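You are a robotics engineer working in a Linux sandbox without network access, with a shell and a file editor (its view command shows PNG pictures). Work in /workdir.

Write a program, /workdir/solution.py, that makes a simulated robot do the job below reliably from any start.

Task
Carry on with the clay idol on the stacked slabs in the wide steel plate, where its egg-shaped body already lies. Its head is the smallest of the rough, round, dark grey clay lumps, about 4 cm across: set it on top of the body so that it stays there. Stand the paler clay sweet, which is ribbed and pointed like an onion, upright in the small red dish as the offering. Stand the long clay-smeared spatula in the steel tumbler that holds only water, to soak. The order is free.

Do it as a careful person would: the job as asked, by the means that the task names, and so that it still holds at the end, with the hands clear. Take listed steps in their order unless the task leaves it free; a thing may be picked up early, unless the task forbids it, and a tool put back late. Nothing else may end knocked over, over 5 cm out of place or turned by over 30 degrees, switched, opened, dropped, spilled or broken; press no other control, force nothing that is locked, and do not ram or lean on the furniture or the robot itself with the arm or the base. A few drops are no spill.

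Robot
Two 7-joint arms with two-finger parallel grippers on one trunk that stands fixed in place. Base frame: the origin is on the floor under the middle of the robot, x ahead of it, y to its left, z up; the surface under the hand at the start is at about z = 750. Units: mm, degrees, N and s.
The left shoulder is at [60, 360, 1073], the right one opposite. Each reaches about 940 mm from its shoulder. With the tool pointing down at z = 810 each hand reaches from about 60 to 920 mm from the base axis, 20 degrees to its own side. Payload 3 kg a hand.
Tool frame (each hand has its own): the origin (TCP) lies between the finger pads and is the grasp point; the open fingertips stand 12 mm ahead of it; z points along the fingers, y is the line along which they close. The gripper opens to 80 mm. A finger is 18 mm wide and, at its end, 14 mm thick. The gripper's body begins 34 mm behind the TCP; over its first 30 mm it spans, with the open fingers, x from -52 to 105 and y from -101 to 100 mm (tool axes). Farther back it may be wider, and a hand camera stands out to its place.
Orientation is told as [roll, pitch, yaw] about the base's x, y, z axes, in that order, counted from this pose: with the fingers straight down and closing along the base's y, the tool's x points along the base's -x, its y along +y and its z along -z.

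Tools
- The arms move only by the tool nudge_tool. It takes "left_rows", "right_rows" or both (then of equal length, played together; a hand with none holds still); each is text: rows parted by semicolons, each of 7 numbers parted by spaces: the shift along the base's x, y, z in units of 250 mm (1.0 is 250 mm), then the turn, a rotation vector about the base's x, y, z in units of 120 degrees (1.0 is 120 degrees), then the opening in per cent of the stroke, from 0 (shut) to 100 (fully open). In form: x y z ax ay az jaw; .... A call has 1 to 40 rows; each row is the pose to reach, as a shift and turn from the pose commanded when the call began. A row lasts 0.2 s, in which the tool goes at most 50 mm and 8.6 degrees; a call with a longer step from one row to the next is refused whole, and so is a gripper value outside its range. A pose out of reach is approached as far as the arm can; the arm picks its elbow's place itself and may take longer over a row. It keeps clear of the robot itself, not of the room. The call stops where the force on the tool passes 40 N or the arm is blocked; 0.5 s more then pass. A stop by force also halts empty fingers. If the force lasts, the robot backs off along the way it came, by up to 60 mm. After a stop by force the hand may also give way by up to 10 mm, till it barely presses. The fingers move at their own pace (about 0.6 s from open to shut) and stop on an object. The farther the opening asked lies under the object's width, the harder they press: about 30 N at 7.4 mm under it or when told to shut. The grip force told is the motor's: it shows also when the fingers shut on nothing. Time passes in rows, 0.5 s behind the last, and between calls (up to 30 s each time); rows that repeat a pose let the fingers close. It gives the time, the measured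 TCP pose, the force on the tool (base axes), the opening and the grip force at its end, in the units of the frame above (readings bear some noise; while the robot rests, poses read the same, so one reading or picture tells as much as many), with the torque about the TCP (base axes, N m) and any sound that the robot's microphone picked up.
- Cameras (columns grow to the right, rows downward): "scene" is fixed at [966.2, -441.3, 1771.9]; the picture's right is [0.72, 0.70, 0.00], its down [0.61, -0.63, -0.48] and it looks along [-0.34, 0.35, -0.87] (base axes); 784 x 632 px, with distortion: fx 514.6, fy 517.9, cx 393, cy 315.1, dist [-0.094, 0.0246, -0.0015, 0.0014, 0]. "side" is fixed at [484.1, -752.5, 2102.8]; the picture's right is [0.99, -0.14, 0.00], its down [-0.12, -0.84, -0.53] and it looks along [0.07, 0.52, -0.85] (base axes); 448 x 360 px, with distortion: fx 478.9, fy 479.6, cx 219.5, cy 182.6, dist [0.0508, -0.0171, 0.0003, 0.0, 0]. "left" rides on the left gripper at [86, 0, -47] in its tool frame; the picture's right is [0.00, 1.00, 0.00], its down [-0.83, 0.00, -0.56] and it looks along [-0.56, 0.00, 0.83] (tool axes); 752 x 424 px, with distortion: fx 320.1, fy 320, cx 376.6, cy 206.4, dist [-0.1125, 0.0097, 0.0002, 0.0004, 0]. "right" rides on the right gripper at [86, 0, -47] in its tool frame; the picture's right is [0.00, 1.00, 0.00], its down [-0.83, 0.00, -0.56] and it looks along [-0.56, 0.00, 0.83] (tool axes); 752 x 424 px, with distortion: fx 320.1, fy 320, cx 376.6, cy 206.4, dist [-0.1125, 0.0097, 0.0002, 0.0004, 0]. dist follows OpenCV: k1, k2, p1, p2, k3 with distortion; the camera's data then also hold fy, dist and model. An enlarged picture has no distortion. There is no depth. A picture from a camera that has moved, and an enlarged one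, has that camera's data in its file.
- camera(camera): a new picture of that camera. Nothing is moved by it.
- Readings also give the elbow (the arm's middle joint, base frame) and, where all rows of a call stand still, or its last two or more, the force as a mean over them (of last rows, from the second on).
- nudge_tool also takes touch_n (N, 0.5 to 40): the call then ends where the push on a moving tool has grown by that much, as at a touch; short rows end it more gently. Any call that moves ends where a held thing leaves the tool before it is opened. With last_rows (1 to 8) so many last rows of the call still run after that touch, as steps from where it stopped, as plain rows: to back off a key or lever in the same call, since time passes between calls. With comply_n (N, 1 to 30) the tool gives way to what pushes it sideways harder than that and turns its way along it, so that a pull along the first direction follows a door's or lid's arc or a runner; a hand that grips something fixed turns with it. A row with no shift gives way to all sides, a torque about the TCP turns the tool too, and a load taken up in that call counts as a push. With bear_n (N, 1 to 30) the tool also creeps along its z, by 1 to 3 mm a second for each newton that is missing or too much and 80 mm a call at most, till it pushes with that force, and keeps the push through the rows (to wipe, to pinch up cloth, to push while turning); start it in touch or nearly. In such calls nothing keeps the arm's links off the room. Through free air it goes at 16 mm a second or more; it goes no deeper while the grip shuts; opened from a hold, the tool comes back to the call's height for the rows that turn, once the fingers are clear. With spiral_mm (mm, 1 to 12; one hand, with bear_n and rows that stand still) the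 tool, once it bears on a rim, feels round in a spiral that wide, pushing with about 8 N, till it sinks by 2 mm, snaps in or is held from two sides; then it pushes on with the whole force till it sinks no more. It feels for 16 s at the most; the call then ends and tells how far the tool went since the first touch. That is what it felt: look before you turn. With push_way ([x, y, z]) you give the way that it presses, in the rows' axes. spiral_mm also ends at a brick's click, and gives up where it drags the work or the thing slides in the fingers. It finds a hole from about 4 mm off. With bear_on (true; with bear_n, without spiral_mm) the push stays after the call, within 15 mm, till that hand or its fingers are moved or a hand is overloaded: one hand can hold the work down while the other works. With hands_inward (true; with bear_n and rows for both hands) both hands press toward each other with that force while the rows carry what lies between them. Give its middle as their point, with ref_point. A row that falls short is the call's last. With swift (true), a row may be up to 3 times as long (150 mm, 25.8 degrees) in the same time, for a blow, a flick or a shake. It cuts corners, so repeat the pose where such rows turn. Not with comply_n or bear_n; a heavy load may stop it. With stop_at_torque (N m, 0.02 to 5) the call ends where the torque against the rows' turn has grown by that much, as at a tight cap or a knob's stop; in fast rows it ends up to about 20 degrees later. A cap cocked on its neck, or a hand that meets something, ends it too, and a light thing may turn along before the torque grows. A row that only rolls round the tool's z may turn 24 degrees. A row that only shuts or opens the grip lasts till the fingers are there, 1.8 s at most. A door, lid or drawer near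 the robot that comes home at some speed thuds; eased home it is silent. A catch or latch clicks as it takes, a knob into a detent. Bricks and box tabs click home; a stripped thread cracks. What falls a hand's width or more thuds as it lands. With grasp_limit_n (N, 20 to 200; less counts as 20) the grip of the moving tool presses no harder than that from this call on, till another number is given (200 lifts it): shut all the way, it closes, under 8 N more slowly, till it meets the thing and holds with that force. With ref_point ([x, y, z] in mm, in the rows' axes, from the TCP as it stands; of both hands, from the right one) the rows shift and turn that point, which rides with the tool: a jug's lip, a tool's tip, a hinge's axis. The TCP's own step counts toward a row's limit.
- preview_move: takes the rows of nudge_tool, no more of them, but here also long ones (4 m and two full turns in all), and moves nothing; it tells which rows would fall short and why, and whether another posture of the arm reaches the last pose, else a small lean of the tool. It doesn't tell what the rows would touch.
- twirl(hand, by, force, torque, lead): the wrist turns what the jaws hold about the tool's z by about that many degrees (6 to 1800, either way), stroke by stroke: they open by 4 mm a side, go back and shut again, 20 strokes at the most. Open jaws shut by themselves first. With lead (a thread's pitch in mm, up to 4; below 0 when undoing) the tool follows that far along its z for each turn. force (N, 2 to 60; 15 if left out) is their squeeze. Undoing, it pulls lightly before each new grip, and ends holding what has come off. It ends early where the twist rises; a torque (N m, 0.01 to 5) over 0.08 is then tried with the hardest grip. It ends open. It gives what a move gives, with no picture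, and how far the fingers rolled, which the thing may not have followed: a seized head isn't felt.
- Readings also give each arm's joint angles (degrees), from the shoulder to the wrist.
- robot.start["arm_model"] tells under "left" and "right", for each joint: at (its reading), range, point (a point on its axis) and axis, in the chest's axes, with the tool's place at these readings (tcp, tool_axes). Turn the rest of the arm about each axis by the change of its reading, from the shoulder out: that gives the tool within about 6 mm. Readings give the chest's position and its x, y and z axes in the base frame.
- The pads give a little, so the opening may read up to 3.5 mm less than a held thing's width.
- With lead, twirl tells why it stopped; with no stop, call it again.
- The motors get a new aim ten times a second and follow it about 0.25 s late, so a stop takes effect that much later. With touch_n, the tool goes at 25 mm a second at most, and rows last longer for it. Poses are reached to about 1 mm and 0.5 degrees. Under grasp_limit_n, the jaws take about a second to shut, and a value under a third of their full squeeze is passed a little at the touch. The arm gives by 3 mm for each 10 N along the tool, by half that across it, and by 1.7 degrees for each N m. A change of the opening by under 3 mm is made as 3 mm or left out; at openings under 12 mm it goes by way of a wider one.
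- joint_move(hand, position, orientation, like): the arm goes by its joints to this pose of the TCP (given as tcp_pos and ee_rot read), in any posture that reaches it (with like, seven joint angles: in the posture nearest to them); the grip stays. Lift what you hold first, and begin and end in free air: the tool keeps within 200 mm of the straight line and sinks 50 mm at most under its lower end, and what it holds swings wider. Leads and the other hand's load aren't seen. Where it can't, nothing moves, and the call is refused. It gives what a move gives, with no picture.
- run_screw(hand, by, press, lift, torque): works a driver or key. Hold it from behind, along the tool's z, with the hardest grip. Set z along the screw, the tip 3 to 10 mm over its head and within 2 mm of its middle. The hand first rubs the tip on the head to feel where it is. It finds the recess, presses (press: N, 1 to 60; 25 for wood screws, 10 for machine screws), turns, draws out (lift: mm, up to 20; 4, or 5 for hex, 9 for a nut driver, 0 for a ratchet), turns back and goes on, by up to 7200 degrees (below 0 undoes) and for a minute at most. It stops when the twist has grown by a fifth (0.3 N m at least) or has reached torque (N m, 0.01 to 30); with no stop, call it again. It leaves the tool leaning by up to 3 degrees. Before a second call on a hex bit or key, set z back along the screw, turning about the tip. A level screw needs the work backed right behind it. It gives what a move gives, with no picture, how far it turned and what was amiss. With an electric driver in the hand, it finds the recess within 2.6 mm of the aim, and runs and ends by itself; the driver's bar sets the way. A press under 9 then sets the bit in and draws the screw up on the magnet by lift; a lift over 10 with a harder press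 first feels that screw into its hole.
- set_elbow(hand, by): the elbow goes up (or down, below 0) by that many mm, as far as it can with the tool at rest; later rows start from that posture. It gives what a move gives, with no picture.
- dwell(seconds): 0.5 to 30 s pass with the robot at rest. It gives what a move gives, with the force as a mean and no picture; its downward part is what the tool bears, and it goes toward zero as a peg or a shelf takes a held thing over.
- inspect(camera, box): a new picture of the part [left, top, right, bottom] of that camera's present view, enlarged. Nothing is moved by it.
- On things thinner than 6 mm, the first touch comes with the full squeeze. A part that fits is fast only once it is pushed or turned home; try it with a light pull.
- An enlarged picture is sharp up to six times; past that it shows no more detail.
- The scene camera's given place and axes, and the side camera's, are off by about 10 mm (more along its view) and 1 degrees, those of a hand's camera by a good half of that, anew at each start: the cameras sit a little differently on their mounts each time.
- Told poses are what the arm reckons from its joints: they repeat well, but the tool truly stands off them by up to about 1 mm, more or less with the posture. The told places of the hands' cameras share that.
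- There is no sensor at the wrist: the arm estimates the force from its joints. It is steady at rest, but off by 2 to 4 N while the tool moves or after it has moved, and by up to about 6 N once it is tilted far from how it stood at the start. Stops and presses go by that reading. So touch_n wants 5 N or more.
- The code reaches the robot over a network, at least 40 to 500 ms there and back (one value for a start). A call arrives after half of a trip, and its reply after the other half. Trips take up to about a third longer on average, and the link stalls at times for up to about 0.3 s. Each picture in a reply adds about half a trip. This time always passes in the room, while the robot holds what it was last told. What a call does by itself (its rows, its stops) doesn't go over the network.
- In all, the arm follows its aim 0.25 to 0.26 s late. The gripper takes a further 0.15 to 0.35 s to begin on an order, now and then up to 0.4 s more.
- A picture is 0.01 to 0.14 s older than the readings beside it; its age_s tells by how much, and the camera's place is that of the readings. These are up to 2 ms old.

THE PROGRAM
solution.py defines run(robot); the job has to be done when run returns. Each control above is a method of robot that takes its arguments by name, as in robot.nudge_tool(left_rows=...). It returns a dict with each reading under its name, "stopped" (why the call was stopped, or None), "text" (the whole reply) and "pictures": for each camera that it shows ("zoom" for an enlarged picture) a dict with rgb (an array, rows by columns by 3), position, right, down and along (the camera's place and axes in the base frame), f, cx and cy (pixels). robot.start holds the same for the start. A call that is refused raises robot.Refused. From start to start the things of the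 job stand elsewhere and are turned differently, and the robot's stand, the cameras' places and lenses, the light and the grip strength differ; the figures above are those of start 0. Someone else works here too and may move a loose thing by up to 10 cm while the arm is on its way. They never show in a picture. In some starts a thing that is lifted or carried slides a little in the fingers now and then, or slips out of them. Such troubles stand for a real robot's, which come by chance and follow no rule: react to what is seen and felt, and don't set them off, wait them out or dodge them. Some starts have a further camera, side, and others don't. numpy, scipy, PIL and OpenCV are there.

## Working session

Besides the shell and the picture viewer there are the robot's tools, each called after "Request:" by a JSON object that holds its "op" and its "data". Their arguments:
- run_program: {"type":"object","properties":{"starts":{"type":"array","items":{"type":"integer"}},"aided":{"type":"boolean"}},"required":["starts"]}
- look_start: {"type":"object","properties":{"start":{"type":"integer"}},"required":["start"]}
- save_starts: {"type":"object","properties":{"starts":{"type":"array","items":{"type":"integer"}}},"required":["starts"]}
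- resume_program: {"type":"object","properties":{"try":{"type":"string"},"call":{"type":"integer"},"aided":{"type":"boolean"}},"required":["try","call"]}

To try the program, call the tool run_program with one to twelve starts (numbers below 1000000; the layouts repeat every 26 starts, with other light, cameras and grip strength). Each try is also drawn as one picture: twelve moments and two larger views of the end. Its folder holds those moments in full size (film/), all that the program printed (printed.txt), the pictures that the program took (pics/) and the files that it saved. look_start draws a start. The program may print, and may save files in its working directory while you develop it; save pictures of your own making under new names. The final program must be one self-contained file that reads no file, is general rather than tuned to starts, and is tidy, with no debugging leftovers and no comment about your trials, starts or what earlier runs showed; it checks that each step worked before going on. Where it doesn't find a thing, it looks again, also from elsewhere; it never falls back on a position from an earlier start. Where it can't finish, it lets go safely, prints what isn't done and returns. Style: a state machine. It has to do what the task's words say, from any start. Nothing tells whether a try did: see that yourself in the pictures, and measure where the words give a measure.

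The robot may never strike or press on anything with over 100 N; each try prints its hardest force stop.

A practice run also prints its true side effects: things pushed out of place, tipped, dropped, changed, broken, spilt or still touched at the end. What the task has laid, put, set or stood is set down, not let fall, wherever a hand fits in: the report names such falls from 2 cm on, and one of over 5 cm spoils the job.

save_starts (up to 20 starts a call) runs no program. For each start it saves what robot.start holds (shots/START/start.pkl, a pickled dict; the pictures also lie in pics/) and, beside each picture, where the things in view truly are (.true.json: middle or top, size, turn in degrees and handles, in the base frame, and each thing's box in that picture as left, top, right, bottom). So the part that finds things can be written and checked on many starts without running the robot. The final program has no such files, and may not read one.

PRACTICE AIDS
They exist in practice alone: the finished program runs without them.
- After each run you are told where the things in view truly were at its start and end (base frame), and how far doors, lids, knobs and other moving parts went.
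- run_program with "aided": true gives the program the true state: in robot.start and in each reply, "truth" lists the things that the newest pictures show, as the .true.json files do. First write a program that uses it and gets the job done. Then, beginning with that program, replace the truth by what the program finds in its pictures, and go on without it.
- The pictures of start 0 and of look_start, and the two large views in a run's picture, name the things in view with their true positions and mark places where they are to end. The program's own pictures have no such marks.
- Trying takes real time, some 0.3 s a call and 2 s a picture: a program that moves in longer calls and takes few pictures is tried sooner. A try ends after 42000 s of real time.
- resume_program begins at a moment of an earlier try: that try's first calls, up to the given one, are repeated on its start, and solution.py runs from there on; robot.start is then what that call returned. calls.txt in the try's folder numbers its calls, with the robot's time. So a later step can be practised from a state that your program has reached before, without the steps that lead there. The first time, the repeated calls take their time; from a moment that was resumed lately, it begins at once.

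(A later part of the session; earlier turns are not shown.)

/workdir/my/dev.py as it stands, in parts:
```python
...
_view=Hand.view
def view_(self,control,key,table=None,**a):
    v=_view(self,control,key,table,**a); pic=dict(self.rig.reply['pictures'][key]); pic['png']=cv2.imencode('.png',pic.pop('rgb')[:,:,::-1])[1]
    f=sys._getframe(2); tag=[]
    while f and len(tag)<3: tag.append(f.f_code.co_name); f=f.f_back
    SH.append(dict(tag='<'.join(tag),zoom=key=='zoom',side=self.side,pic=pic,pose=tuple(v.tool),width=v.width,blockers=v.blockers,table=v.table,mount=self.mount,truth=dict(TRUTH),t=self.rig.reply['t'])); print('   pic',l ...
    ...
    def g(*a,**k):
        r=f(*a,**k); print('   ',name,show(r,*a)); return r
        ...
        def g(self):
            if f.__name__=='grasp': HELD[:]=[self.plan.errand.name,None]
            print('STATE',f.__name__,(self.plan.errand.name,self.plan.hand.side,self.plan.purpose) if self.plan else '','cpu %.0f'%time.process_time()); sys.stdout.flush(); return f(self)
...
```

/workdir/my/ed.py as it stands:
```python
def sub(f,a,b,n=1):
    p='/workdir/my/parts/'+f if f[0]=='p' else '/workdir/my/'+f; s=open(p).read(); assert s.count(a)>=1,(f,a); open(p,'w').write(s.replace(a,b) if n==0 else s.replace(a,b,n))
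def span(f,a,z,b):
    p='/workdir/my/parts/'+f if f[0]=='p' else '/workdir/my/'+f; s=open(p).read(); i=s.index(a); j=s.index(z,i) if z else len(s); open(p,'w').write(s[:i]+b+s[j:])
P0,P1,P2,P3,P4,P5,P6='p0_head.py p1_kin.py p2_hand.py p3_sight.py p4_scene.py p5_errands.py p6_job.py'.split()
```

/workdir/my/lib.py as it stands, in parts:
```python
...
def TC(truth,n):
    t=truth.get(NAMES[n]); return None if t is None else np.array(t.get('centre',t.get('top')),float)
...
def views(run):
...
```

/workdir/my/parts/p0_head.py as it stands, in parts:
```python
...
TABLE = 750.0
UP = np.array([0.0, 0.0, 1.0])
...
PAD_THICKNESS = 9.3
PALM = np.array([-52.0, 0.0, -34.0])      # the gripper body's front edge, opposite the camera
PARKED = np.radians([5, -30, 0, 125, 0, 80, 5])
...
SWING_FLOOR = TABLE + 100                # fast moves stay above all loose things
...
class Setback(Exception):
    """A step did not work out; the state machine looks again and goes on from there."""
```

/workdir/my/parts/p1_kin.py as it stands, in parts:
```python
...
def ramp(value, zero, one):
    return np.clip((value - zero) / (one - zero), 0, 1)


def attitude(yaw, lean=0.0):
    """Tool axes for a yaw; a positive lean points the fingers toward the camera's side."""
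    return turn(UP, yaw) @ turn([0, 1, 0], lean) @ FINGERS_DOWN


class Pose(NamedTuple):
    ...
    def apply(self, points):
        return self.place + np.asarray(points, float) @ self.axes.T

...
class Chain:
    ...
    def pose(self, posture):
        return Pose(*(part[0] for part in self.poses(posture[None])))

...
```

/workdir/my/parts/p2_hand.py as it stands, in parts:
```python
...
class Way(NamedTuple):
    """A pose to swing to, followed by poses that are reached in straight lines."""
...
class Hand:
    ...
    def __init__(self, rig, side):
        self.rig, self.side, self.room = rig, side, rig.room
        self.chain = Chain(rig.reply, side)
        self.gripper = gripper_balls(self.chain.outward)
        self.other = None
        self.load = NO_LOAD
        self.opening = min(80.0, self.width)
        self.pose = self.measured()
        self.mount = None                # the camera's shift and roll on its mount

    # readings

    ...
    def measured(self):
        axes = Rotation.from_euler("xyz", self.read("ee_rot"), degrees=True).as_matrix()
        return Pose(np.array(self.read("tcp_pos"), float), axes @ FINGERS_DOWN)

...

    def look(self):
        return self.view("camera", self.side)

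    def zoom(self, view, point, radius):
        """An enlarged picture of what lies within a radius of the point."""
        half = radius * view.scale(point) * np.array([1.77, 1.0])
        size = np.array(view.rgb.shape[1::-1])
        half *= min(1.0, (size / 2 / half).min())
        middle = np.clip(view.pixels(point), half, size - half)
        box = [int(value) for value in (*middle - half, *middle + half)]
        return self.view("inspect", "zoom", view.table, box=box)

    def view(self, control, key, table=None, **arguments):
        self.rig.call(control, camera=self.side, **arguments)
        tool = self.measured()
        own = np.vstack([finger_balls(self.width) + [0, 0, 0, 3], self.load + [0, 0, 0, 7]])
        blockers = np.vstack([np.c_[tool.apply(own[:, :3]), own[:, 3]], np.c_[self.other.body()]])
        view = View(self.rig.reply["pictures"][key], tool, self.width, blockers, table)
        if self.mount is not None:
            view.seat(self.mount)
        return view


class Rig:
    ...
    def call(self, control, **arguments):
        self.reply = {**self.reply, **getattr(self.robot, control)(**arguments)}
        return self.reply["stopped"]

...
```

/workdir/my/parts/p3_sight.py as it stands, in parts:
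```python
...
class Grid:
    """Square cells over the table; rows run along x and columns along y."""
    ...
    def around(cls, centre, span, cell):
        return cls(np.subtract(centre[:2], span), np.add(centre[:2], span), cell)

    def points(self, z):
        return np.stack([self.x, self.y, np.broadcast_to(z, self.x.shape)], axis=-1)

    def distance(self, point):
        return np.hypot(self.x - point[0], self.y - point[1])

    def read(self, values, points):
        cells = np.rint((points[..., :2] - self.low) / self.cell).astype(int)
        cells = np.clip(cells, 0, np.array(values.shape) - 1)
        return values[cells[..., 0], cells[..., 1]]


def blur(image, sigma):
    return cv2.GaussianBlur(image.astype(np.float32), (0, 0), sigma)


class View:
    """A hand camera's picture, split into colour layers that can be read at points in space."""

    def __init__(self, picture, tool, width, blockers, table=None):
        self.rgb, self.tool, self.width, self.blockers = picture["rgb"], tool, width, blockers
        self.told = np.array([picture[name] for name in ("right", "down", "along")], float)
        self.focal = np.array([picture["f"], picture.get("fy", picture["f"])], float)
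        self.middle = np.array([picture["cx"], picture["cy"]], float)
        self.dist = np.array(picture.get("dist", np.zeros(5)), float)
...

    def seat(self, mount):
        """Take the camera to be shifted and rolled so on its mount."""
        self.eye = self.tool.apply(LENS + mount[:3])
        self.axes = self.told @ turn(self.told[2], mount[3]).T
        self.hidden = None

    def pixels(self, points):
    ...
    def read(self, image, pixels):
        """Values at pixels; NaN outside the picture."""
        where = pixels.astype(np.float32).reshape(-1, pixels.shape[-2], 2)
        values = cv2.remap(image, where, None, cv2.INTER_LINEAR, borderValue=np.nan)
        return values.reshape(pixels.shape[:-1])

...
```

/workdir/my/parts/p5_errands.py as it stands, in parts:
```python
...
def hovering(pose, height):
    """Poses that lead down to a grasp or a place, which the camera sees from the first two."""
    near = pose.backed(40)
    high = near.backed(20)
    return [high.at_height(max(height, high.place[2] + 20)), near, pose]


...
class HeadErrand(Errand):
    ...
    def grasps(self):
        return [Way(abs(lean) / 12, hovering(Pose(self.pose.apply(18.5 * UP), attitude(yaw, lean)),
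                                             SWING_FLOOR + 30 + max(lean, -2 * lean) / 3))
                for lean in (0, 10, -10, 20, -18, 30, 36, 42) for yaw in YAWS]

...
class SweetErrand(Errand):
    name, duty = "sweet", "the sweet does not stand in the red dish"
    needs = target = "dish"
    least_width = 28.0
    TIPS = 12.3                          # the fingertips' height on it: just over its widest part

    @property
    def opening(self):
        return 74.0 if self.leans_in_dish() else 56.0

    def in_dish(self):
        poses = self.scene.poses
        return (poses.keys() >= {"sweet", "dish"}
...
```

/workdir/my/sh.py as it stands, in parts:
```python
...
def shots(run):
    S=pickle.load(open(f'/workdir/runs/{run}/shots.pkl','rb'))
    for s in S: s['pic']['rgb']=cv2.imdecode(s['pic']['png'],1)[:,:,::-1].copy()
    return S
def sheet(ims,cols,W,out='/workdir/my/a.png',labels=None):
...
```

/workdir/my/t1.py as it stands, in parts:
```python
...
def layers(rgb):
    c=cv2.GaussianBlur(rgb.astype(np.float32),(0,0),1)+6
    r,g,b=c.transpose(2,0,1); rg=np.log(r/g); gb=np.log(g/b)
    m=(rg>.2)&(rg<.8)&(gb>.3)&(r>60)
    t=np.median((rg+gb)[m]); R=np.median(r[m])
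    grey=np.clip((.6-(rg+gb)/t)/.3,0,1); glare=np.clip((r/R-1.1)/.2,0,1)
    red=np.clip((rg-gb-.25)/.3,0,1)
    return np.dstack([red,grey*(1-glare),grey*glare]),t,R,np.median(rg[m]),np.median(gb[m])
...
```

```bash
cd /workdir; cat my/parts/p6*.py; cat my/dev.py; cat my/rep.py; cat my/lib.py; cat my/sh.py
```

```text
# --------------------------------------------------------------------------- the state machine

class Plan(NamedTuple):
    errand: Errand
    hand: Hand
    grasp: Way
    purpose: str                         # a relay only lays the thing where it can be taken better


class Job:
    """Each state is a method that gives the next state; a setback leads to `recover`."""

    TRIES = 7                            # for each errand
    SETBACKS = 20                        # in all

    def __init__(self, robot):
        self.rig = Rig(robot)
        self.scene = Scene(self.rig)
        self.errands = [kind(self.scene) for kind in (SweetErrand, HeadErrand, SpatulaErrand)]
        self.done = []
        self.count = Counter()
        self.plan = None
        self.failed = []                 # plans that met with a setback
        self.grip = self.grasped_at = None

    def run(self):
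        state = self.calibrate
        while state:
            try:
                state = state()
            except (Setback, self.rig.robot.Refused) as setback:
                print(f"setback in {state.__name__}: {setback}")
                self.count["setbacks"] += 1
                state = self.recover if self.count["setbacks"] < self.SETBACKS else self.finish

    def open_errands(self):
        return [errand for errand in self.errands
                if errand not in self.done and self.count[errand.name] < self.TRIES]

    # finding and planning

    def calibrate(self):
        for hand in self.rig.hands:
            if hand.mount is None:
                self.scene.calibrate(hand)
        return self.survey

    def survey(self):
        wanted = {name for errand in self.open_errands() for name in (errand.name, errand.needs)}
        self.scene.survey(wanted)
        return self.choose

    def find_target(self):
        """With the thing in the hand, look for its place once more."""
        return self.deliver if self.plan.errand.find_place() else self.lay_down

    def choose(self):
        """Take up the first errand that can be done now; the spatula, which stands tall, comes last."""
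        self.done += [errand for errand in self.open_errands() if errand.seems_done()]
        if not self.open_errands():
            return self.review
        for errand in self.open_errands():
            if self.scene.known() >= {errand.name, errand.needs}:
                errand.prepare()
                for purpose in errand.purposes():
                    self.plan = self.find_plan(errand, purpose)
                    if self.plan:
                        return self.approach
        self.count["searches"] += 1
        return self.survey if self.count["searches"] < 3 else self.review

    def find_plan(self, errand, purpose):
        """A hand and a grasp from which that hand also gets the thing to its place."""
        failed = [plan for plan in self.failed if plan.errand is errand and plan.purpose == purpose]
        grasps = [Way(way.cost + 2 * sum(alike(way, plan.grasp) for plan in failed), way.poses)
                  for way in errand.grasps()]
        hands = self.rig.nearest_first(errand.midway(purpose))
        for hand in sorted(hands, key=lambda hand: sum(plan.hand is hand for plan in failed) // 2):
            tried = []
            for grasp, _ in hand.rank(grasps, Setting(errand.opening, beside=PARKED, ignore=(errand.name,))):
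                tool = grasp.poses[-1]
                kind = np.r_[tool.axes[2], (tool.place - errand.pose.place) @ tool.axes / 100]
                if all(np.abs(kind - other).max() > 0.02 for other in tried):
                    if self.can_follow_up(errand, hand, tool, purpose):
                        return Plan(errand, hand, grasp, purpose)
                    tried.append(kind)
                if len(tried) >= 10:
                    break
        return None

    def can_follow_up(self, errand, hand, tool, purpose):
        grip = tool.inverse() @ errand.pose
        setting = Setting(errand.least_width + 12, errand.load(grip), PARKED, (errand.name,), spare=3.0)
        if purpose == "deliver":
            return hand.can_do(errand.deliveries(grip, tool), setting._replace(target=(errand.target,)))
        return purpose == "straighten" or hand.can_do(errand.resting_places(grip, tool), setting)

    # an errand

    def approach(self):
        """Go down around the thing, checking on the way that nothing has been moved."""
        errand, hand, grasp, purpose = self.plan
        setting = Setting(ignore=(errand.name,))
        planned = errand.pose
        hand.glide(opening=errand.opening)
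        hand.go([grasp], setting)
        for stage in (1, 2):
            view = hand.look()
            self.scene.watch_neighbours(view, errand.name)
            if not self.scene.follow(view, errand.name):
                raise Setback(f"the {errand.name} is not where it was")
            poses = [errand.pose @ planned.inverse() @ pose for pose in grasp.poses[stage:]]
            if not hand.can_glide(poses, setting):
                raise Setback(f"the way to the {errand.name} is not free")
            hand.creep(poses[0])
        self.count[errand.name] += 1
        return self.straighten if purpose == "straighten" else self.grasp

    def straighten(self):
        errand, hand = self.plan[:2]
        errand.straighten(hand)
        hand.withdraw(40)
        return self.verify

    def grasp(self):
        errand, hand = self.plan[:2]
        errand.close(hand)
        if not errand.is_held(hand):
            raise Setback(f"the fingers did not get the {errand.name}")
        self.grip = hand.pose.inverse() @ errand.pose
        self.grip.place[1] -= (self.grip.apply(SHAPES[errand.name].balls[0, :3]))[1]
        self.grasped_at = hand.pose
        hand.load = errand.load(self.grip)
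        self.scene.forget(errand.name)
        self.count["mishaps in hand"] = 0
        hand.move(hand.pose.shifted(12 * UP), pace=6)
        hand.withdraw(30)
        if self.plan.purpose == "relay":
            return self.lay_down
        return self.find_target if errand.carried_blind else self.deliver

    def deliver(self):
        errand, hand = self.plan[:2]
        way = hand.go(errand.deliveries(self.grip, self.grasped_at), Setting(target=(errand.target,)))
        if not errand.is_held(hand):
            raise Setback(f"the {errand.name} has slipped out")
        errand.set_down(hand, way, self.grip)
        hand.withdraw(0)
        return self.verify

    def lay_down(self):
        errand, hand = self.plan[:2]
        way = hand.go(errand.resting_places(self.grip, self.grasped_at))
        hand.creep(way.poses[1])
        errand.lower(hand, way.poses[2], early=16)
        errand.let_go(hand)
        self.scene.note(errand.name, hand.pose @ self.grip)
        hand.withdraw(40)
        self.plan = None
        return self.survey

    def verify(self):
        errand, self.plan = self.plan.errand, None
        self.rig.call("dwell", seconds=2)
        if not errand.is_done():
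            raise Setback(errand.duty)
        self.done.append(errand)
        return self.choose

    # trouble and the end

    def recover(self):
        """Get the hands into free air. A thing still held is tried twice more, then laid down."""
        for hand in self.rig.hands:
            hand.pose = hand.measured()
        if self.plan:
            errand, hand = self.plan[:2]
            if not any(plan is self.plan for plan in self.failed):
                self.failed.append(self.plan)
            if len(hand.load) and errand.is_held(hand):
                self.count["mishaps in hand"] += 1
                hand.withdraw(0)
                again = self.count["mishaps in hand"] < 3 and self.plan.purpose == "deliver"
                return self.find_target if again else self.lay_down
            hand.load = NO_LOAD
            hand.glide(opening=errand.opening)
            hand.withdraw(30)
            self.plan = None
        self.rig.call("dwell", seconds=2)
        return self.calibrate

    def review(self):
        """What was done earlier has to hold still."""
        self.count["reviews"] += 1
        for errand in self.done[:-1] if self.count["reviews"] < 3 else ():
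            if not errand.is_done():
                self.done.remove(errand)
                raise Setback(errand.duty)
        return self.finish

    def finish(self):
        for hand in self.rig.hands:
            try:
                hand.park()
            except (Setback, self.rig.robot.Refused) as setback:
                print(setback)
        for errand in self.errands:
            if errand not in self.done:
                print(f"not done: {errand.duty}")
        return None


def run(robot):
    Job(robot).run()


# ---- dev hooks
import sys, pickle, traceback, time
HELD=[None,None]; TRUTH={}; SH=[]; ST=['']
NAMES=dict(head='small stock lump',sweet='dry clay modak',dish='red diya',tumbler='rinsing tumbler',spatula='clay spatula',body='clay ball',plate='wide steel plate',vase='tall vase')
def _c(t): return np.array(t.get('centre',t.get('top')),float)
def take_truth(r,rig=None):
    for x in r.get('truth') or []:
        o=TRUTH.get(x['name']); TRUTH[x['name']]=x
        if o and x['name'] in NAMES.values() and not (rig and any(len(h.load) for h in rig.hands) and x['name']==NAMES.get(HELD[0])) and np.linalg.norm(_c(o)-_c(x))>3: print('      T',x['name'],_c(o),'->',_c(x),x.get('yaw'),x.get('tilt'))
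def _call(self,control,**a):
    r=getattr(self.robot,control)(**a); self.reply={**self.reply,**r}; take_truth(r,self)
    if control in('joint_move','nudge_tool'):
        h=a.get('hand') or ('left' if 'left_rows' in a else 'right')
        extra={k:v for k,v in a.items() if k in('touch_n','grasp_limit_n')}
        print('%.1f'%r['t'],control[:5],h,r[h+'_tcp_pos'],r[h+'_ee_rot'],'F',r[h+'_contact_force'],'w',r[h+'_width'],r[h+'_grip_force'],extra or '',('STOP '+r['stopped'][:150]) if r['stopped'] else '', np.round(r[h+'_joint angles']).astype(int) if control=='joint_move' else '')
    for hand in self.hands:
        if len(hand.load) and HELD[0] and any(x['name']==NAMES[HELD[0]] for x in r.get('truth') or []):
            p=hand.measured().inverse().apply(_t(HELD[0]))
            if HELD[1] is None or np.linalg.norm(p-HELD[1])>2.5: print('      INHAND',HELD[0],p.round(1),'' if HELD[1] is None else 'SLID'); HELD[1]=p
    if 'sound' in r.get('text','').lower() or 'thud' in r.get('text',''): print('   SOUND',r['text'][-200:].replace('\n',' '))
    return r['stopped']
Rig.call=_call
_view=Hand.view
def view_(self,control,key,table=None,**a):
    v=_view(self,control,key,table,**a); pic=dict(self.rig.reply['pictures'][key]); pic['png']=cv2.imencode('.png',pic.pop('rgb')[:,:,::-1])[1]
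    f=sys._getframe(2); tag=[]
    while f and len(tag)<3: tag.append(f.f_code.co_name); f=f.f_back
    SH.append(dict(tag='<'.join(tag),zoom=key=='zoom',side=self.side,pic=pic,pose=tuple(v.tool),width=v.width,blockers=v.blockers,table=v.table,mount=self.mount,truth=dict(TRUTH),t=self.rig.reply['t'])); print('   pic',len(SH)-1,self.side,key,tag[0]); return v
Hand.view=view_
def _err(n,pose):
    t=TRUTH.get(NAMES[n])
    if not t: return ''
    if n=='spatula': return np.round([*(pose.apply([102,0,0])-_c(t))[:2],(bearing(pose.axes[:,0])-t['yaw']+180)%360-180],1)
    return np.round((pose.apply([0,0,22 if n=='sweet' else 0])-_c(t))[:2],1),round(tilt(pose.axes[:,2])),t.get('tilt')
_note=Scene.note
def note_(self,n,pose): _note(self,n,pose); print('   NOTE',n,pose.place.round(),'err',_err(n,pose))
Scene.note=note_
def _log(name,show):
    f=globals()[name]
    def g(*a,**k):
        r=f(*a,**k); print('   ',name,show(r,*a)); return r
    globals()[name]=g
def _t(n): return _c(TRUTH[NAMES[n]]) if NAMES[n] in TRUTH else np.zeros(3)
_log('find_mount',lambda r,*a:(round(r[0],2),r[1].round(1))); _log('find_bounds',lambda r,*a:r); _log('find_plate',lambda r,*a:(round(r[0],2),(r[1]-_t('plate'))[:2].round()))
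_log('find_vase',lambda r,*a:None if r is None else (r-_t('vase'))[:2].round()); _log('ribs',lambda r,*a:(round(r[0],3),r[1].round()))
_log('scan',lambda r,v,s,*a:([k for k in SHAPES if SHAPES[k] is s],[(round(m,2),*p.place[:2].round().astype(int).tolist()) for m,p in r]))
_log('find_summit',lambda r,*a:((r.top-at(_t('body'),0)).round(1),r.area,round(bearing(r.lengthwise))))
_log('find_again',lambda r,v,s:(round(r[0],2),r[1].round(1),'err',(s.top+r[1]-_t('body'))[:2].round(1)))
_log('rim_shine',lambda r,*a:round(r,2)); _log('find_slide',lambda r,a,b,g:(round(r[0],2),(r[1].apply([207,0,19])-g.apply([207,0,19])).round(1)))
for _n in('calibrate','find_target','survey','choose','approach','straighten','grasp','deliver','lay_down','verify','recover','review','finish'):
    def _w(f):
        def g(self):
            if f.__name__=='grasp': HELD[:]=[self.plan.errand.name,None]
            print('STATE',f.__name__,(self.plan.errand.name,self.plan.hand.side,self.plan.purpose) if self.plan else '','cpu %.0f'%time.process_time()); sys.stdout.flush(); return f(self)
        g.__name__=f.__name__; return g
    setattr(Job,_n,_w(getattr(Job,_n)))
def run(robot):
    out=sys.stdout; sys.stdout=open('log.txt','w')
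    try: take_truth(robot.start); Job(robot).run()
    except Exception: traceback.print_exc(file=sys.stdout)
    finally:
        sys.stdout.close(); sys.stdout=out; pickle.dump(SH,open('shots.pkl','wb'))
        for l in open('log.txt'):
            if l.startswith(('setback','not done','Traceback')) or 'Error' in l: print(l.strip()[:110])
import sys,glob,re
for d in sorted(glob.glob(f'/workdir/runs/{sys.argv[1]}_start*'),key=lambda s:int(s.split('start')[1])):
    L=open(d+'/log.txt').read().split('\n'); o=[]; held=None
    for l in L:
        s=l.strip()
        if s.startswith('STATE approach'): m=re.findall(r"'(\w+)'",s); o.append('| %s:%s%s'%(m[0][:2],m[1][0],'' if m[2]=='deliver' else '*'+m[2][0]))
        elif s.startswith('setback'): o.append('!'+re.sub(r'stopped.*?hand\): ','',s[11:])[:42]+'!')
        elif s.startswith('rim_shine'): o.append('rim'+s[10:])
        elif s.startswith('find_slide'): o.append('sl'+re.sub(r'array|\s','',s[11:]))
        elif s.startswith('find_again'): o.append('ag'+s[12:16])
        elif s.startswith('find_mount'): o.append('m'+re.search(r'0\.\d+',s).group())
        elif s.startswith(('not done','Traceback')): o.append(s[:25])
    print(d.split('start')[1],' '.join(o))
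import sys; sys.path.insert(0,'/workdir/my')
import glob, os, time
from sh import *
for f in sorted(glob.glob('/workdir/my/parts/p[0-9]_*.py')): exec(compile(open(f).read(),f,'exec'))
MOUNT_AXES=np.array([[0,1,0],[-.8269,0,-.5623],[-.5623,0,.8269]])
def oldviews(run):
    V=[]
    for s in shots(run):
        p=s['pic']; A=np.array([p['right'],p['down'],p['along']]).T@MOUNT_AXES; tool=Pose(p['position']-A@LENS,A)
        own=finger_balls(s['width'])+[0,0,0,3]
        v=View(p,tool,s['width'],np.c_[tool.apply(own[:,:3]),own[:,3]],tab if s['zoom'] else None); tab=v.table
        v.tag,v.zoom,v.side,v.truth=s['tag'],s['zoom'],s['side'],s['truth']; V.append(v)
    for side in('left','right'):
        m=find_mount([v for v in V if v.side==side and not v.zoom and 'held' not in v.tag and v.width>50][:5])[1]
        for v in V:
            if v.side==side: v.seat(m)
    return V
NAMES=dict(head='small stock lump',sweet='dry clay modak',dish='red diya',tumbler='rinsing tumbler',spatula='clay spatula',body='clay ball',plate='wide steel plate',vase='tall vase')
def TC(truth,n):
    t=truth.get(NAMES[n]); return None if t is None else np.array(t.get('centre',t.get('top')),float)
def err(truth,n,pose):
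    c=TC(truth,n)
    if c is None: return None
    if n=='spatula': return np.round([*(pose.apply([102,0,0])-c)[:2],(bearing(pose.axes[:,0])-truth[NAMES[n]]['yaw']+180)%360-180],1)
    return np.round((pose.place-c)[:2],1)
def views(run):
    V=[]
    for s in shots(run):
        v=View(s['pic'],Pose(*s['pose']),s['width'],s['blockers'],s['table'])
        v.tag,v.zoom,v.side,v.truth,v.t=s['tag'],s['zoom'],s['side'],s['truth'],s['t']; v.mount=s.get('mount'); V.append(v)
    for side in('left','right'):
        m=V[-1].mount if 0 else next((v.mount for v in V if v.side==side and v.mount is not None),None)
        if m is None: m=find_mount([v for v in V[:5] if v.side==side and not v.zoom])[1]
        for v in V:
            if v.side==side: v.seat(m); v.m=m
    return V
import pickle, cv2, numpy as np, sys
def shots(run):
    S=pickle.load(open(f'/workdir/runs/{run}/shots.pkl','rb'))
    for s in S: s['pic']['rgb']=cv2.imdecode(s['pic']['png'],1)[:,:,::-1].copy()
    return S
def sheet(ims,cols,W,out='/workdir/my/a.png',labels=None):
    o=[]
    for k,i in enumerate(ims):
        i=np.ascontiguousarray(i)
        if i.dtype!=np.uint8: i=np.clip(i*(255 if i.max()<=1.01 else 1),0,255).astype(np.uint8)
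        if i.ndim==2: i=np.dstack([i]*3)
        i=cv2.resize(i[:,:,::-1],(W,int(i.shape[0]*W/i.shape[1])),interpolation=cv2.INTER_AREA if i.shape[1]>W else cv2.INTER_CUBIC)
        if labels: cv2.putText(i,str(labels[k]),(3,14),0,.45,(0,255,255),1)
        o.append(i)
    H=max(i.shape[0] for i in o); o=[np.pad(i,((0,H-i.shape[0]),(0,0),(0,0))) for i in o]
    while len(o)%cols: o.append(np.zeros_like(o[0]))
    cv2.imwrite(out,np.vstack([np.hstack(o[k:k+cols]) for k in range(0,len(o),cols)]))
if __name__=='__main__':
    S=shots(sys.argv[1]); S=[s for s in S if len(sys.argv)<5 or any(t in s['tag'] for t in sys.argv[4:])]
    sheet([s['pic']['rgb'] for s in S],int(sys.argv[2]),int(sys.argv[3]),labels=[s['tag'] for s in S])
```

```bash
cd /workdir; cat > /tmp/e.py <<'EOF'
import sys; sys.path.insert(0,'/workdir/my')
from ed import *
# table colour
span(P3,'class View:','    def seat(self','''def log_colours(rgb):
    return np.log(blur(rgb, 1) + 6).transpose(2, 0, 1)


def table_colour(rgb):
    """The orange top's tint and brightness in a picture, or None if it is not in sight."""
    red, green, blue = log_colours(rgb)
    top = (red - green > 0.2) & (red - green < 0.8) & (green - blue > 0.25) & (red > 4.1)
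    return (np.median((red - blue)[top]), np.median(red[top])) if top.mean() > 0.02 else None


class View:
    """A hand camera's picture, split into colour layers that can be read at points in space."""

    def __init__(self, picture, tool, width, blockers, table):
        self.rgb, self.tool, self.width, self.blockers = picture["rgb"], tool, width, blockers
        self.told = np.array([picture[name] for name in ("right", "down", "along")], float)
        self.focal = np.array([picture["f"], picture.get("fy", picture["f"])], float)
        self.middle = np.array([picture["cx"], picture["cy"]], float)
        self.dist = np.array(picture.get("dist", np.zeros(5)), float)
        red, green, blue = log_colours(self.rgb)
        tint, light = (red - blue) / table[0], np.exp(red - table[1])
        reddish = ramp(red - 2 * green + blue, 0.25, 0.55)
        pale = np.maximum(ramp(tint, 0.6, 0.3), ramp(light, 0.33, 0.23)) * (1 - reddish)
        self.layers = {"red": reddish, "pale": pale, "grey": pale * ramp(light, 1.35, 1.15),
                       "covered": np.maximum(pale, reddish), "tint": tint, "light": light,
                       "shade": (red + green + blue) / 3}
        self.seat(np.zeros(4))

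''')
span(P2,'    def look(self):','    def zoom(self','''    def look(self):
        self.rig.call("camera", camera=self.side)
        picture = self.rig.reply["pictures"][self.side]
        self.table = table_colour(picture["rgb"]) or self.table
        if self.table is None:
            raise Setback("the table is not in sight")
        return self.view(picture)

''')
span(P2,'        return self.view("inspect"','        tool = self.measured()','''        self.rig.call("inspect", camera=self.side, box=box)
        return self.view(self.rig.reply["pictures"]["zoom"])

    def view(self, picture):
''')
sub(P2,'View(self.rig.reply["pictures"][key], tool, self.width, blockers, table)','View(picture, tool, self.width, blockers, self.table)')
sub(P2,"# the camera's shift and roll on its mount\n","# the camera's shift and roll on its mount\n        self.table = None                # the table's colour in its pictures\n")
span('dev.py','def view_(','Hand.view=view_','''def view_(self,picture):
    v=_view(self,picture); pic=dict(picture); pic['png']=cv2.imencode('.png',pic.pop('rgb')[:,:,::-1])[1]
    key='zoom' if sys._getframe(1).f_code.co_name=='zoom' else ''; f=sys._getframe(2); tag=[]
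    while f and len(tag)<3: tag.append(f.f_code.co_name); f=f.f_back
    SH.append(dict(tag='<'.join(tag),zoom=key=='zoom',side=self.side,pic=pic,pose=tuple(v.tool),width=v.width,blockers=v.blockers,table=self.table,mount=self.mount,truth=dict(TRUTH),t=self.rig.reply['t'])); print('   pic',len(SH)-1,self.side,key,tag[0]); return v
''')
sub(P5,'TIPS = 12.3                          # the fingertips\' height on it: just over its widest part','TIPS = 9.5                           # the fingertips\' height on it: just under its widest part')
sub(P5,'return [Way(abs(lean) / 12, hovering(Pose(self.pose.apply(18.5 * UP), attitude(yaw, lean)),\n                                             SWING_FLOOR + 30 + max(lean, -2 * lean) / 3))',
 'return [Way(max(lean, -2 * lean) / 12, hovering(Pose(self.pose.apply(18.5 * UP), attitude(yaw, lean)),\n                                             SWING_FLOOR + 30 + max(lean, -2 * lean) / 3))')
sub(P0,'PALM = np.array([-52.0, 0.0, -34.0])      #','PALM = np.array([-52.0, 0.0, -34.0])     #')
EOF
python /tmp/e.py; cat my/sim.py | head -80; cat > /tmp/v.py <<'EOF'
import sys; sys.path.insert(0,'/workdir/my')
from sh import *
ims=[];lab=[]
for r in('014_start2','014_start16'):
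    S=shots(r)
    s=[s for s in S if 'find_body' in s['tag'] and not s['zoom']][0]; ims.append(s['pic']['rgb']); lab.append(r)
sheet(ims,2,752,labels=lab)
EOF
python /tmp/v.py
```

```text
import os; os.environ['OMP_NUM_THREADS']=os.environ['OPENBLAS_NUM_THREADS']='1'
exec(open('/workdir/my/lib.py').read())
import json, io, contextlib, traceback
from multiprocessing import Pool
def truth(n):
    T={}
    for f in glob.glob(f'/workdir/shots/{n}/pics/*true.json'):
        for x in json.load(open(f))['things']: T[x['name']]=x
    return T
class W: pass
class Fake:
    class Refused(Exception): pass
    def __init__(s,n):
        s.start=pickle.load(open(f'/workdir/shots/{n}/start.pkl','rb')); s.ch={h:Chain(s.start,h) for h in('left','right')}
        s.q={h:np.radians(s.start[h+'_joint angles']) for h in s.ch}; s.w={h:80. for h in s.ch}; s.n=0; s.g={h:0 for h in s.ch}; s.held=None; s.high={}; s.carry=Counter()
    def out(s,stop=None):
        s.n+=1; r={'stopped':stop}
        for h in s.ch:
            p=s.ch[h].pose(s.q[h]); r.update({h+'_tcp_pos':p.place,h+'_ee_rot':Rotation.from_matrix(p.axes@FINGERS_DOWN).as_euler('xyz',degrees=True),h+'_joint angles':np.degrees(s.q[h]),h+'_width':s.w[h],h+'_grip_force':s.g[h]})
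        return r
    def joint_move(s,hand,position,orientation,like):
        if s.held and s.held[0]==hand:
            z=s.ch[hand].poses(np.linspace(s.q[hand],np.radians(like),10)).place[:,2].max(); s.high[s.held[1]]=max(s.high.get(s.held[1],0),round(z)); s.carry[s.held[1]]+=1
        s.q[hand]=np.radians(like); return s.out()
    def dwell(s,seconds): return s.out()
    def nudge_tool(s,left_rows=None,right_rows=None,**k):
        h='left' if left_rows else 'right'; rows=np.array([r.split() for r in (left_rows or right_rows).split(';')],float); c=s.ch[h]; p0=c.pose(s.q[h])
        assert np.linalg.norm(np.diff(np.vstack([np.zeros(7),rows])[:,:3],axis=0),axis=1).max()<=.2
        for r in rows:
            q,ok=c.solve(s.q[h][None],stack([Pose(p0.place+250*r[:3],Rotation.from_rotvec(120*r[3:6],degrees=True).as_matrix()@p0.axes)]),8); s.q[h]=q[0]
        if not ok[0]: print('SHORT')
        o=rows[-1,6]*.8; p=c.pose(s.q[h]); wid=dict(head=42,sweet=36,spatula=12)
        if not s.held:
            for n in wid:
                if o<wid[n] and np.linalg.norm(W.P[n].apply(SHAPES[n].balls[:,:3])-p.place,axis=1).min()<20: s.held=(h,n,p.inverse()@W.P[n])
        s.w[h]=o; s.g[h]=0
        if s.held and s.held[0]==h:
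            n=s.held[1]; W.P[n]=p@s.held[2]
            if o<wid[n]: s.w[h]=wid[n]; s.g[h]=20
            else:
                s.held=None; P=W.P[n]
                if n=='sweet': W.P[n]=Pose(at(P.apply(11*UP),P.place[2] if tilt(P.axes[:,2])<10 else TABLE)) if tilt(P.axes[:,2])<62 else resting(n,Pose(P.place,turn(UP,bearing(P.axes[:,2]))@turn([0,1,0],118)))
        return s.out()
class V0: width=80
Hand.look=lambda s:V0; Hand.zoom=lambda *a:V0
find_mount=lambda v:(1,np.zeros(4)); find_bounds=lambda v:W.bounds
def furnish(s,v):
    g=s.table_grid(); x,y=g.x-W.off[0],g.y-W.off[1]
    large=(g.distance(W.plate)<160)|(np.hypot(x-668,y-298)<54)|(np.hypot(x-680,y+625)<100)|(x>830)|((x>540)&(y>-512)&(y<-185))|(np.hypot(x-809,y-438)<100)|(g.y>W.bounds[1])|(g.x<W.bounds[0])
    s.room.clutter=g,(ndimage.distance_transform_edt(~large)-ndimage.distance_transform_edt(large))*g.cell
    v=W.vase; s.room.put("vase", [(*v[:2], 80, TABLE + 430), (*v[:2], 150, TABLE + 750, TABLE + 380)])
Scene.furnish=furnish
def find_things(s,v,wanted):
    if s.plate is None: s.plate=W.plate; s.room.put("plate", [(*W.plate[:2], PLATE_RADIUS + 3, PLATE_RIM)]); s.room.put("idol", [(*W.plate[:2], 75, TABLE + 105)])
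    for n in wanted-{'plate'}:
        if n=='head' and apart(W.P[n].place,W.plate)<160 or n=='spatula' and W.P[n].place[2]>800: continue
        s.look_down_on(W.P[n].place) if n in('head','sweet') else None; s.note(n,W.P[n])
    return set()
Scene.find_things=find_things
def follow(s,v,n): s.note(n,W.P[n].shifted(at(W.rng.normal(0,1.5,3),0))); return True
Scene.follow=follow; Scene.watch_neighbours=lambda *a:None; Scene.take_best=lambda s,n,*a,**k:follow(s,0,n)
def examine(s,p,w): s.look_down_on(p); s.note('sweet',W.P['sweet']); return w
Scene.examine=examine
def find_summit(v,g): return Summit(at(W.body,852 if apart(W.P['head'].place,W.body)<15 else 817),heading(0),1500,0,0)
rim_shine=lambda *a:1; find_again=lambda v,s:(1,np.zeros(3)); find_slide=lambda a,b,g:(1,g); match=lambda *a:1
def one(a):
    n,seed=a; T=truth(n); rng=W.rng=np.random.default_rng(seed*100+n); c=lambda k:at(TC(T,k),TABLE)
    W.body=c('body'); W.off=W.body-[730,6,0]; W.plate=W.body+[-9,19,0]; W.vase=at([809,438]+W.off[:2],0); W.bounds=(260+W.off[0],548+W.off[1])
    ax=turn(UP,T[NAMES['spatula']]['yaw'])
    W.P=dict(head=Pose(c('head')),sweet=Pose(c('sweet')),dish=Pose(c('dish')),tumbler=Pose(c('tumbler')),spatula=Pose(c('spatula')-102*ax[:,0],ax)); note=''
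    if seed:
        for k in rng.choice(list(W.P),2,replace=False):
            for _ in range(100):
                P=W.P[k].shifted(heading(rng.uniform(0,360))*rng.uniform(50,100)); B=P.apply(SHAPES[k].balls[:,:3]); r=SHAPES[k].balls[:,3].max()
                if k=='sweet' and seed%2: P=resting(k,Pose(P.place,turn(UP,rng.uniform(0,360))@turn([0,1,0],118)))
                if B[:,0].min()>W.bounds[0]+r and B[:,1].max()<W.bounds[1]-r-5 and np.linalg.norm(B[:,:2]-W.plate[:2],axis=1).min()>165+r and all(np.linalg.norm(B[:,None,:2]-W.P[o].apply(SHAPES[o].balls[:,:3])[:,:2],axis=2).min()>r+SHAPES[o].balls[:,3].max()+20 for o in W.P if o!=k):
                    W.P[k]=P; note+=' '+k+('L' if tilt(P.axes[:,2])>5 else ''); break
    R=Fake(n); buf=io.StringIO(); t0=time.process_time(); plans=[]; P0={k:p.place[:2].round().astype(int).tolist() for k,p in W.P.items()}
    with contextlib.redirect_stdout(buf):
        J=Job(R); ap=J.approach
```

View /workdir/my/a.png

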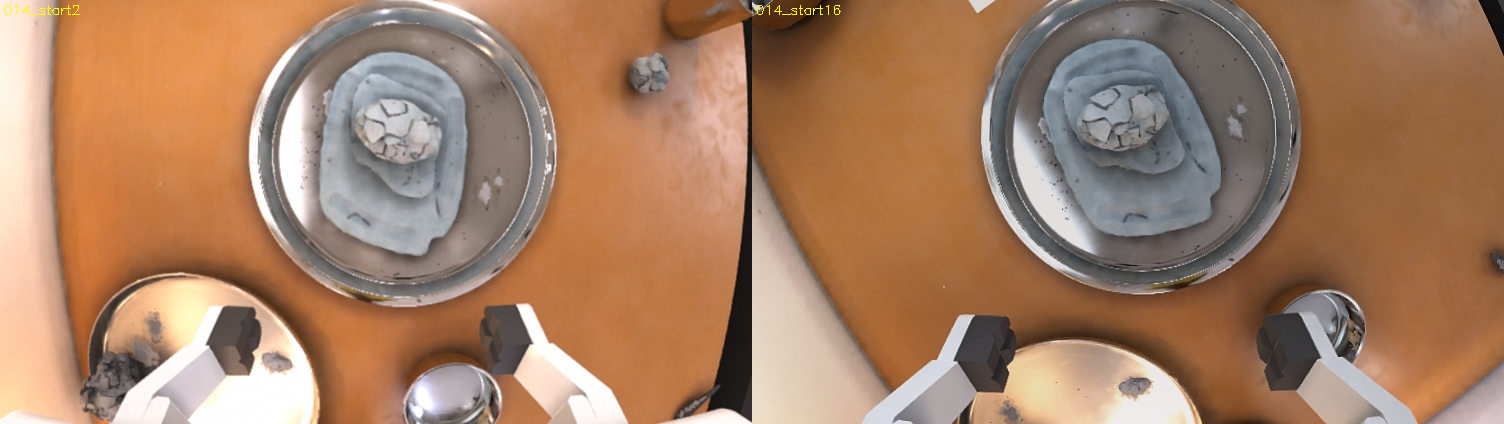

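```bash
cd /workdir; sed -i "s/v=View(s\['pic'\],Pose(\*s\['pose'\]),s\['width'\],s\['blockers'\],s\['table'\])/v=View(s['pic'],Pose(*s['pose']),s['width'],s['blockers'],s['table'])/" my/lib.py; cat > /tmp/v.py <<'EOF'
exec(open('/workdir/my/lib.py').read())
def cracks(views, grid):
    strengths = []
    for view in views:
        shade = view.read(view.layers["shade"], view.pixels(grid.points(TABLE + 40)))
        dx, dy = np.gradient(blur(np.nan_to_num(shade,nan=4.5), 0.7))
        norm = np.hypot(dx,dy); k=0.12/(norm+0.12); dx,dy=dx*k,dy*k
        xx, yy, xy = (blur(p, 7/grid.cell) for p in (dx*dx, dy*dy, dx*dy))
        strengths.append(np.sqrt(np.maximum((xx+yy)/2 - np.hypot((xx-yy)/2, xy), 0)))
    return np.min(strengths, axis=0)
ims=[]
for n in (2,3,4,6,7,8,16,21):
    V=views(f'014_start{n}'); S=[v for v in V if 'find_body' in v.tag and not v.zoom and 'summit' not in v.tag][:4]
    T=S[0].truth; p=TC(T,'plate'); b=TC(T,'body'); h=TC(T,'head'); g=Grid.around(p,340,1.5); c=cracks(S,g)
    print(n,len(S),'body %.3f'%c[g.distance(b)<15].max(),'head %.3f'%c[g.distance(h)<15].max(),'plate',[round(float(c[(g.distance(b)>r)&(g.distance(p)<145)].max()),3) for r in(40,50,60)], 'rim %.3f'%c[(g.distance(b)>60)&(g.distance(p)<165)].max())
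    ims.append(np.clip(c/0.05,0,1))
sheet(ims[:4],4,300)
EOF
python /tmp/v.py
```

```text
2 4 body 0.024 head 0.022 plate [0.02, 0.02, 0.02] rim 0.023
3 4 body 0.025 head 0.000 plate [0.02, 0.019, 0.019] rim 0.022
4 4 body 0.025 head 0.000 plate [0.022, 0.02, 0.02] rim 0.021
6 4 body 0.029 head 0.000 plate [0.024, 0.019, 0.019] rim 0.020
7 4 body 0.023 head 0.023 plate [0.021, 0.018, 0.018] rim 0.022
8 4 body 0.027 head 0.000 plate [0.021, 0.019, 0.019] rim 0.022
16 4 body 0.025 head 0.000 plate [0.021, 0.019, 0.019] rim 0.022
21 4 body 0.027 head 0.012 plate [0.023, 0.018, 0.018] rim 0.018
```

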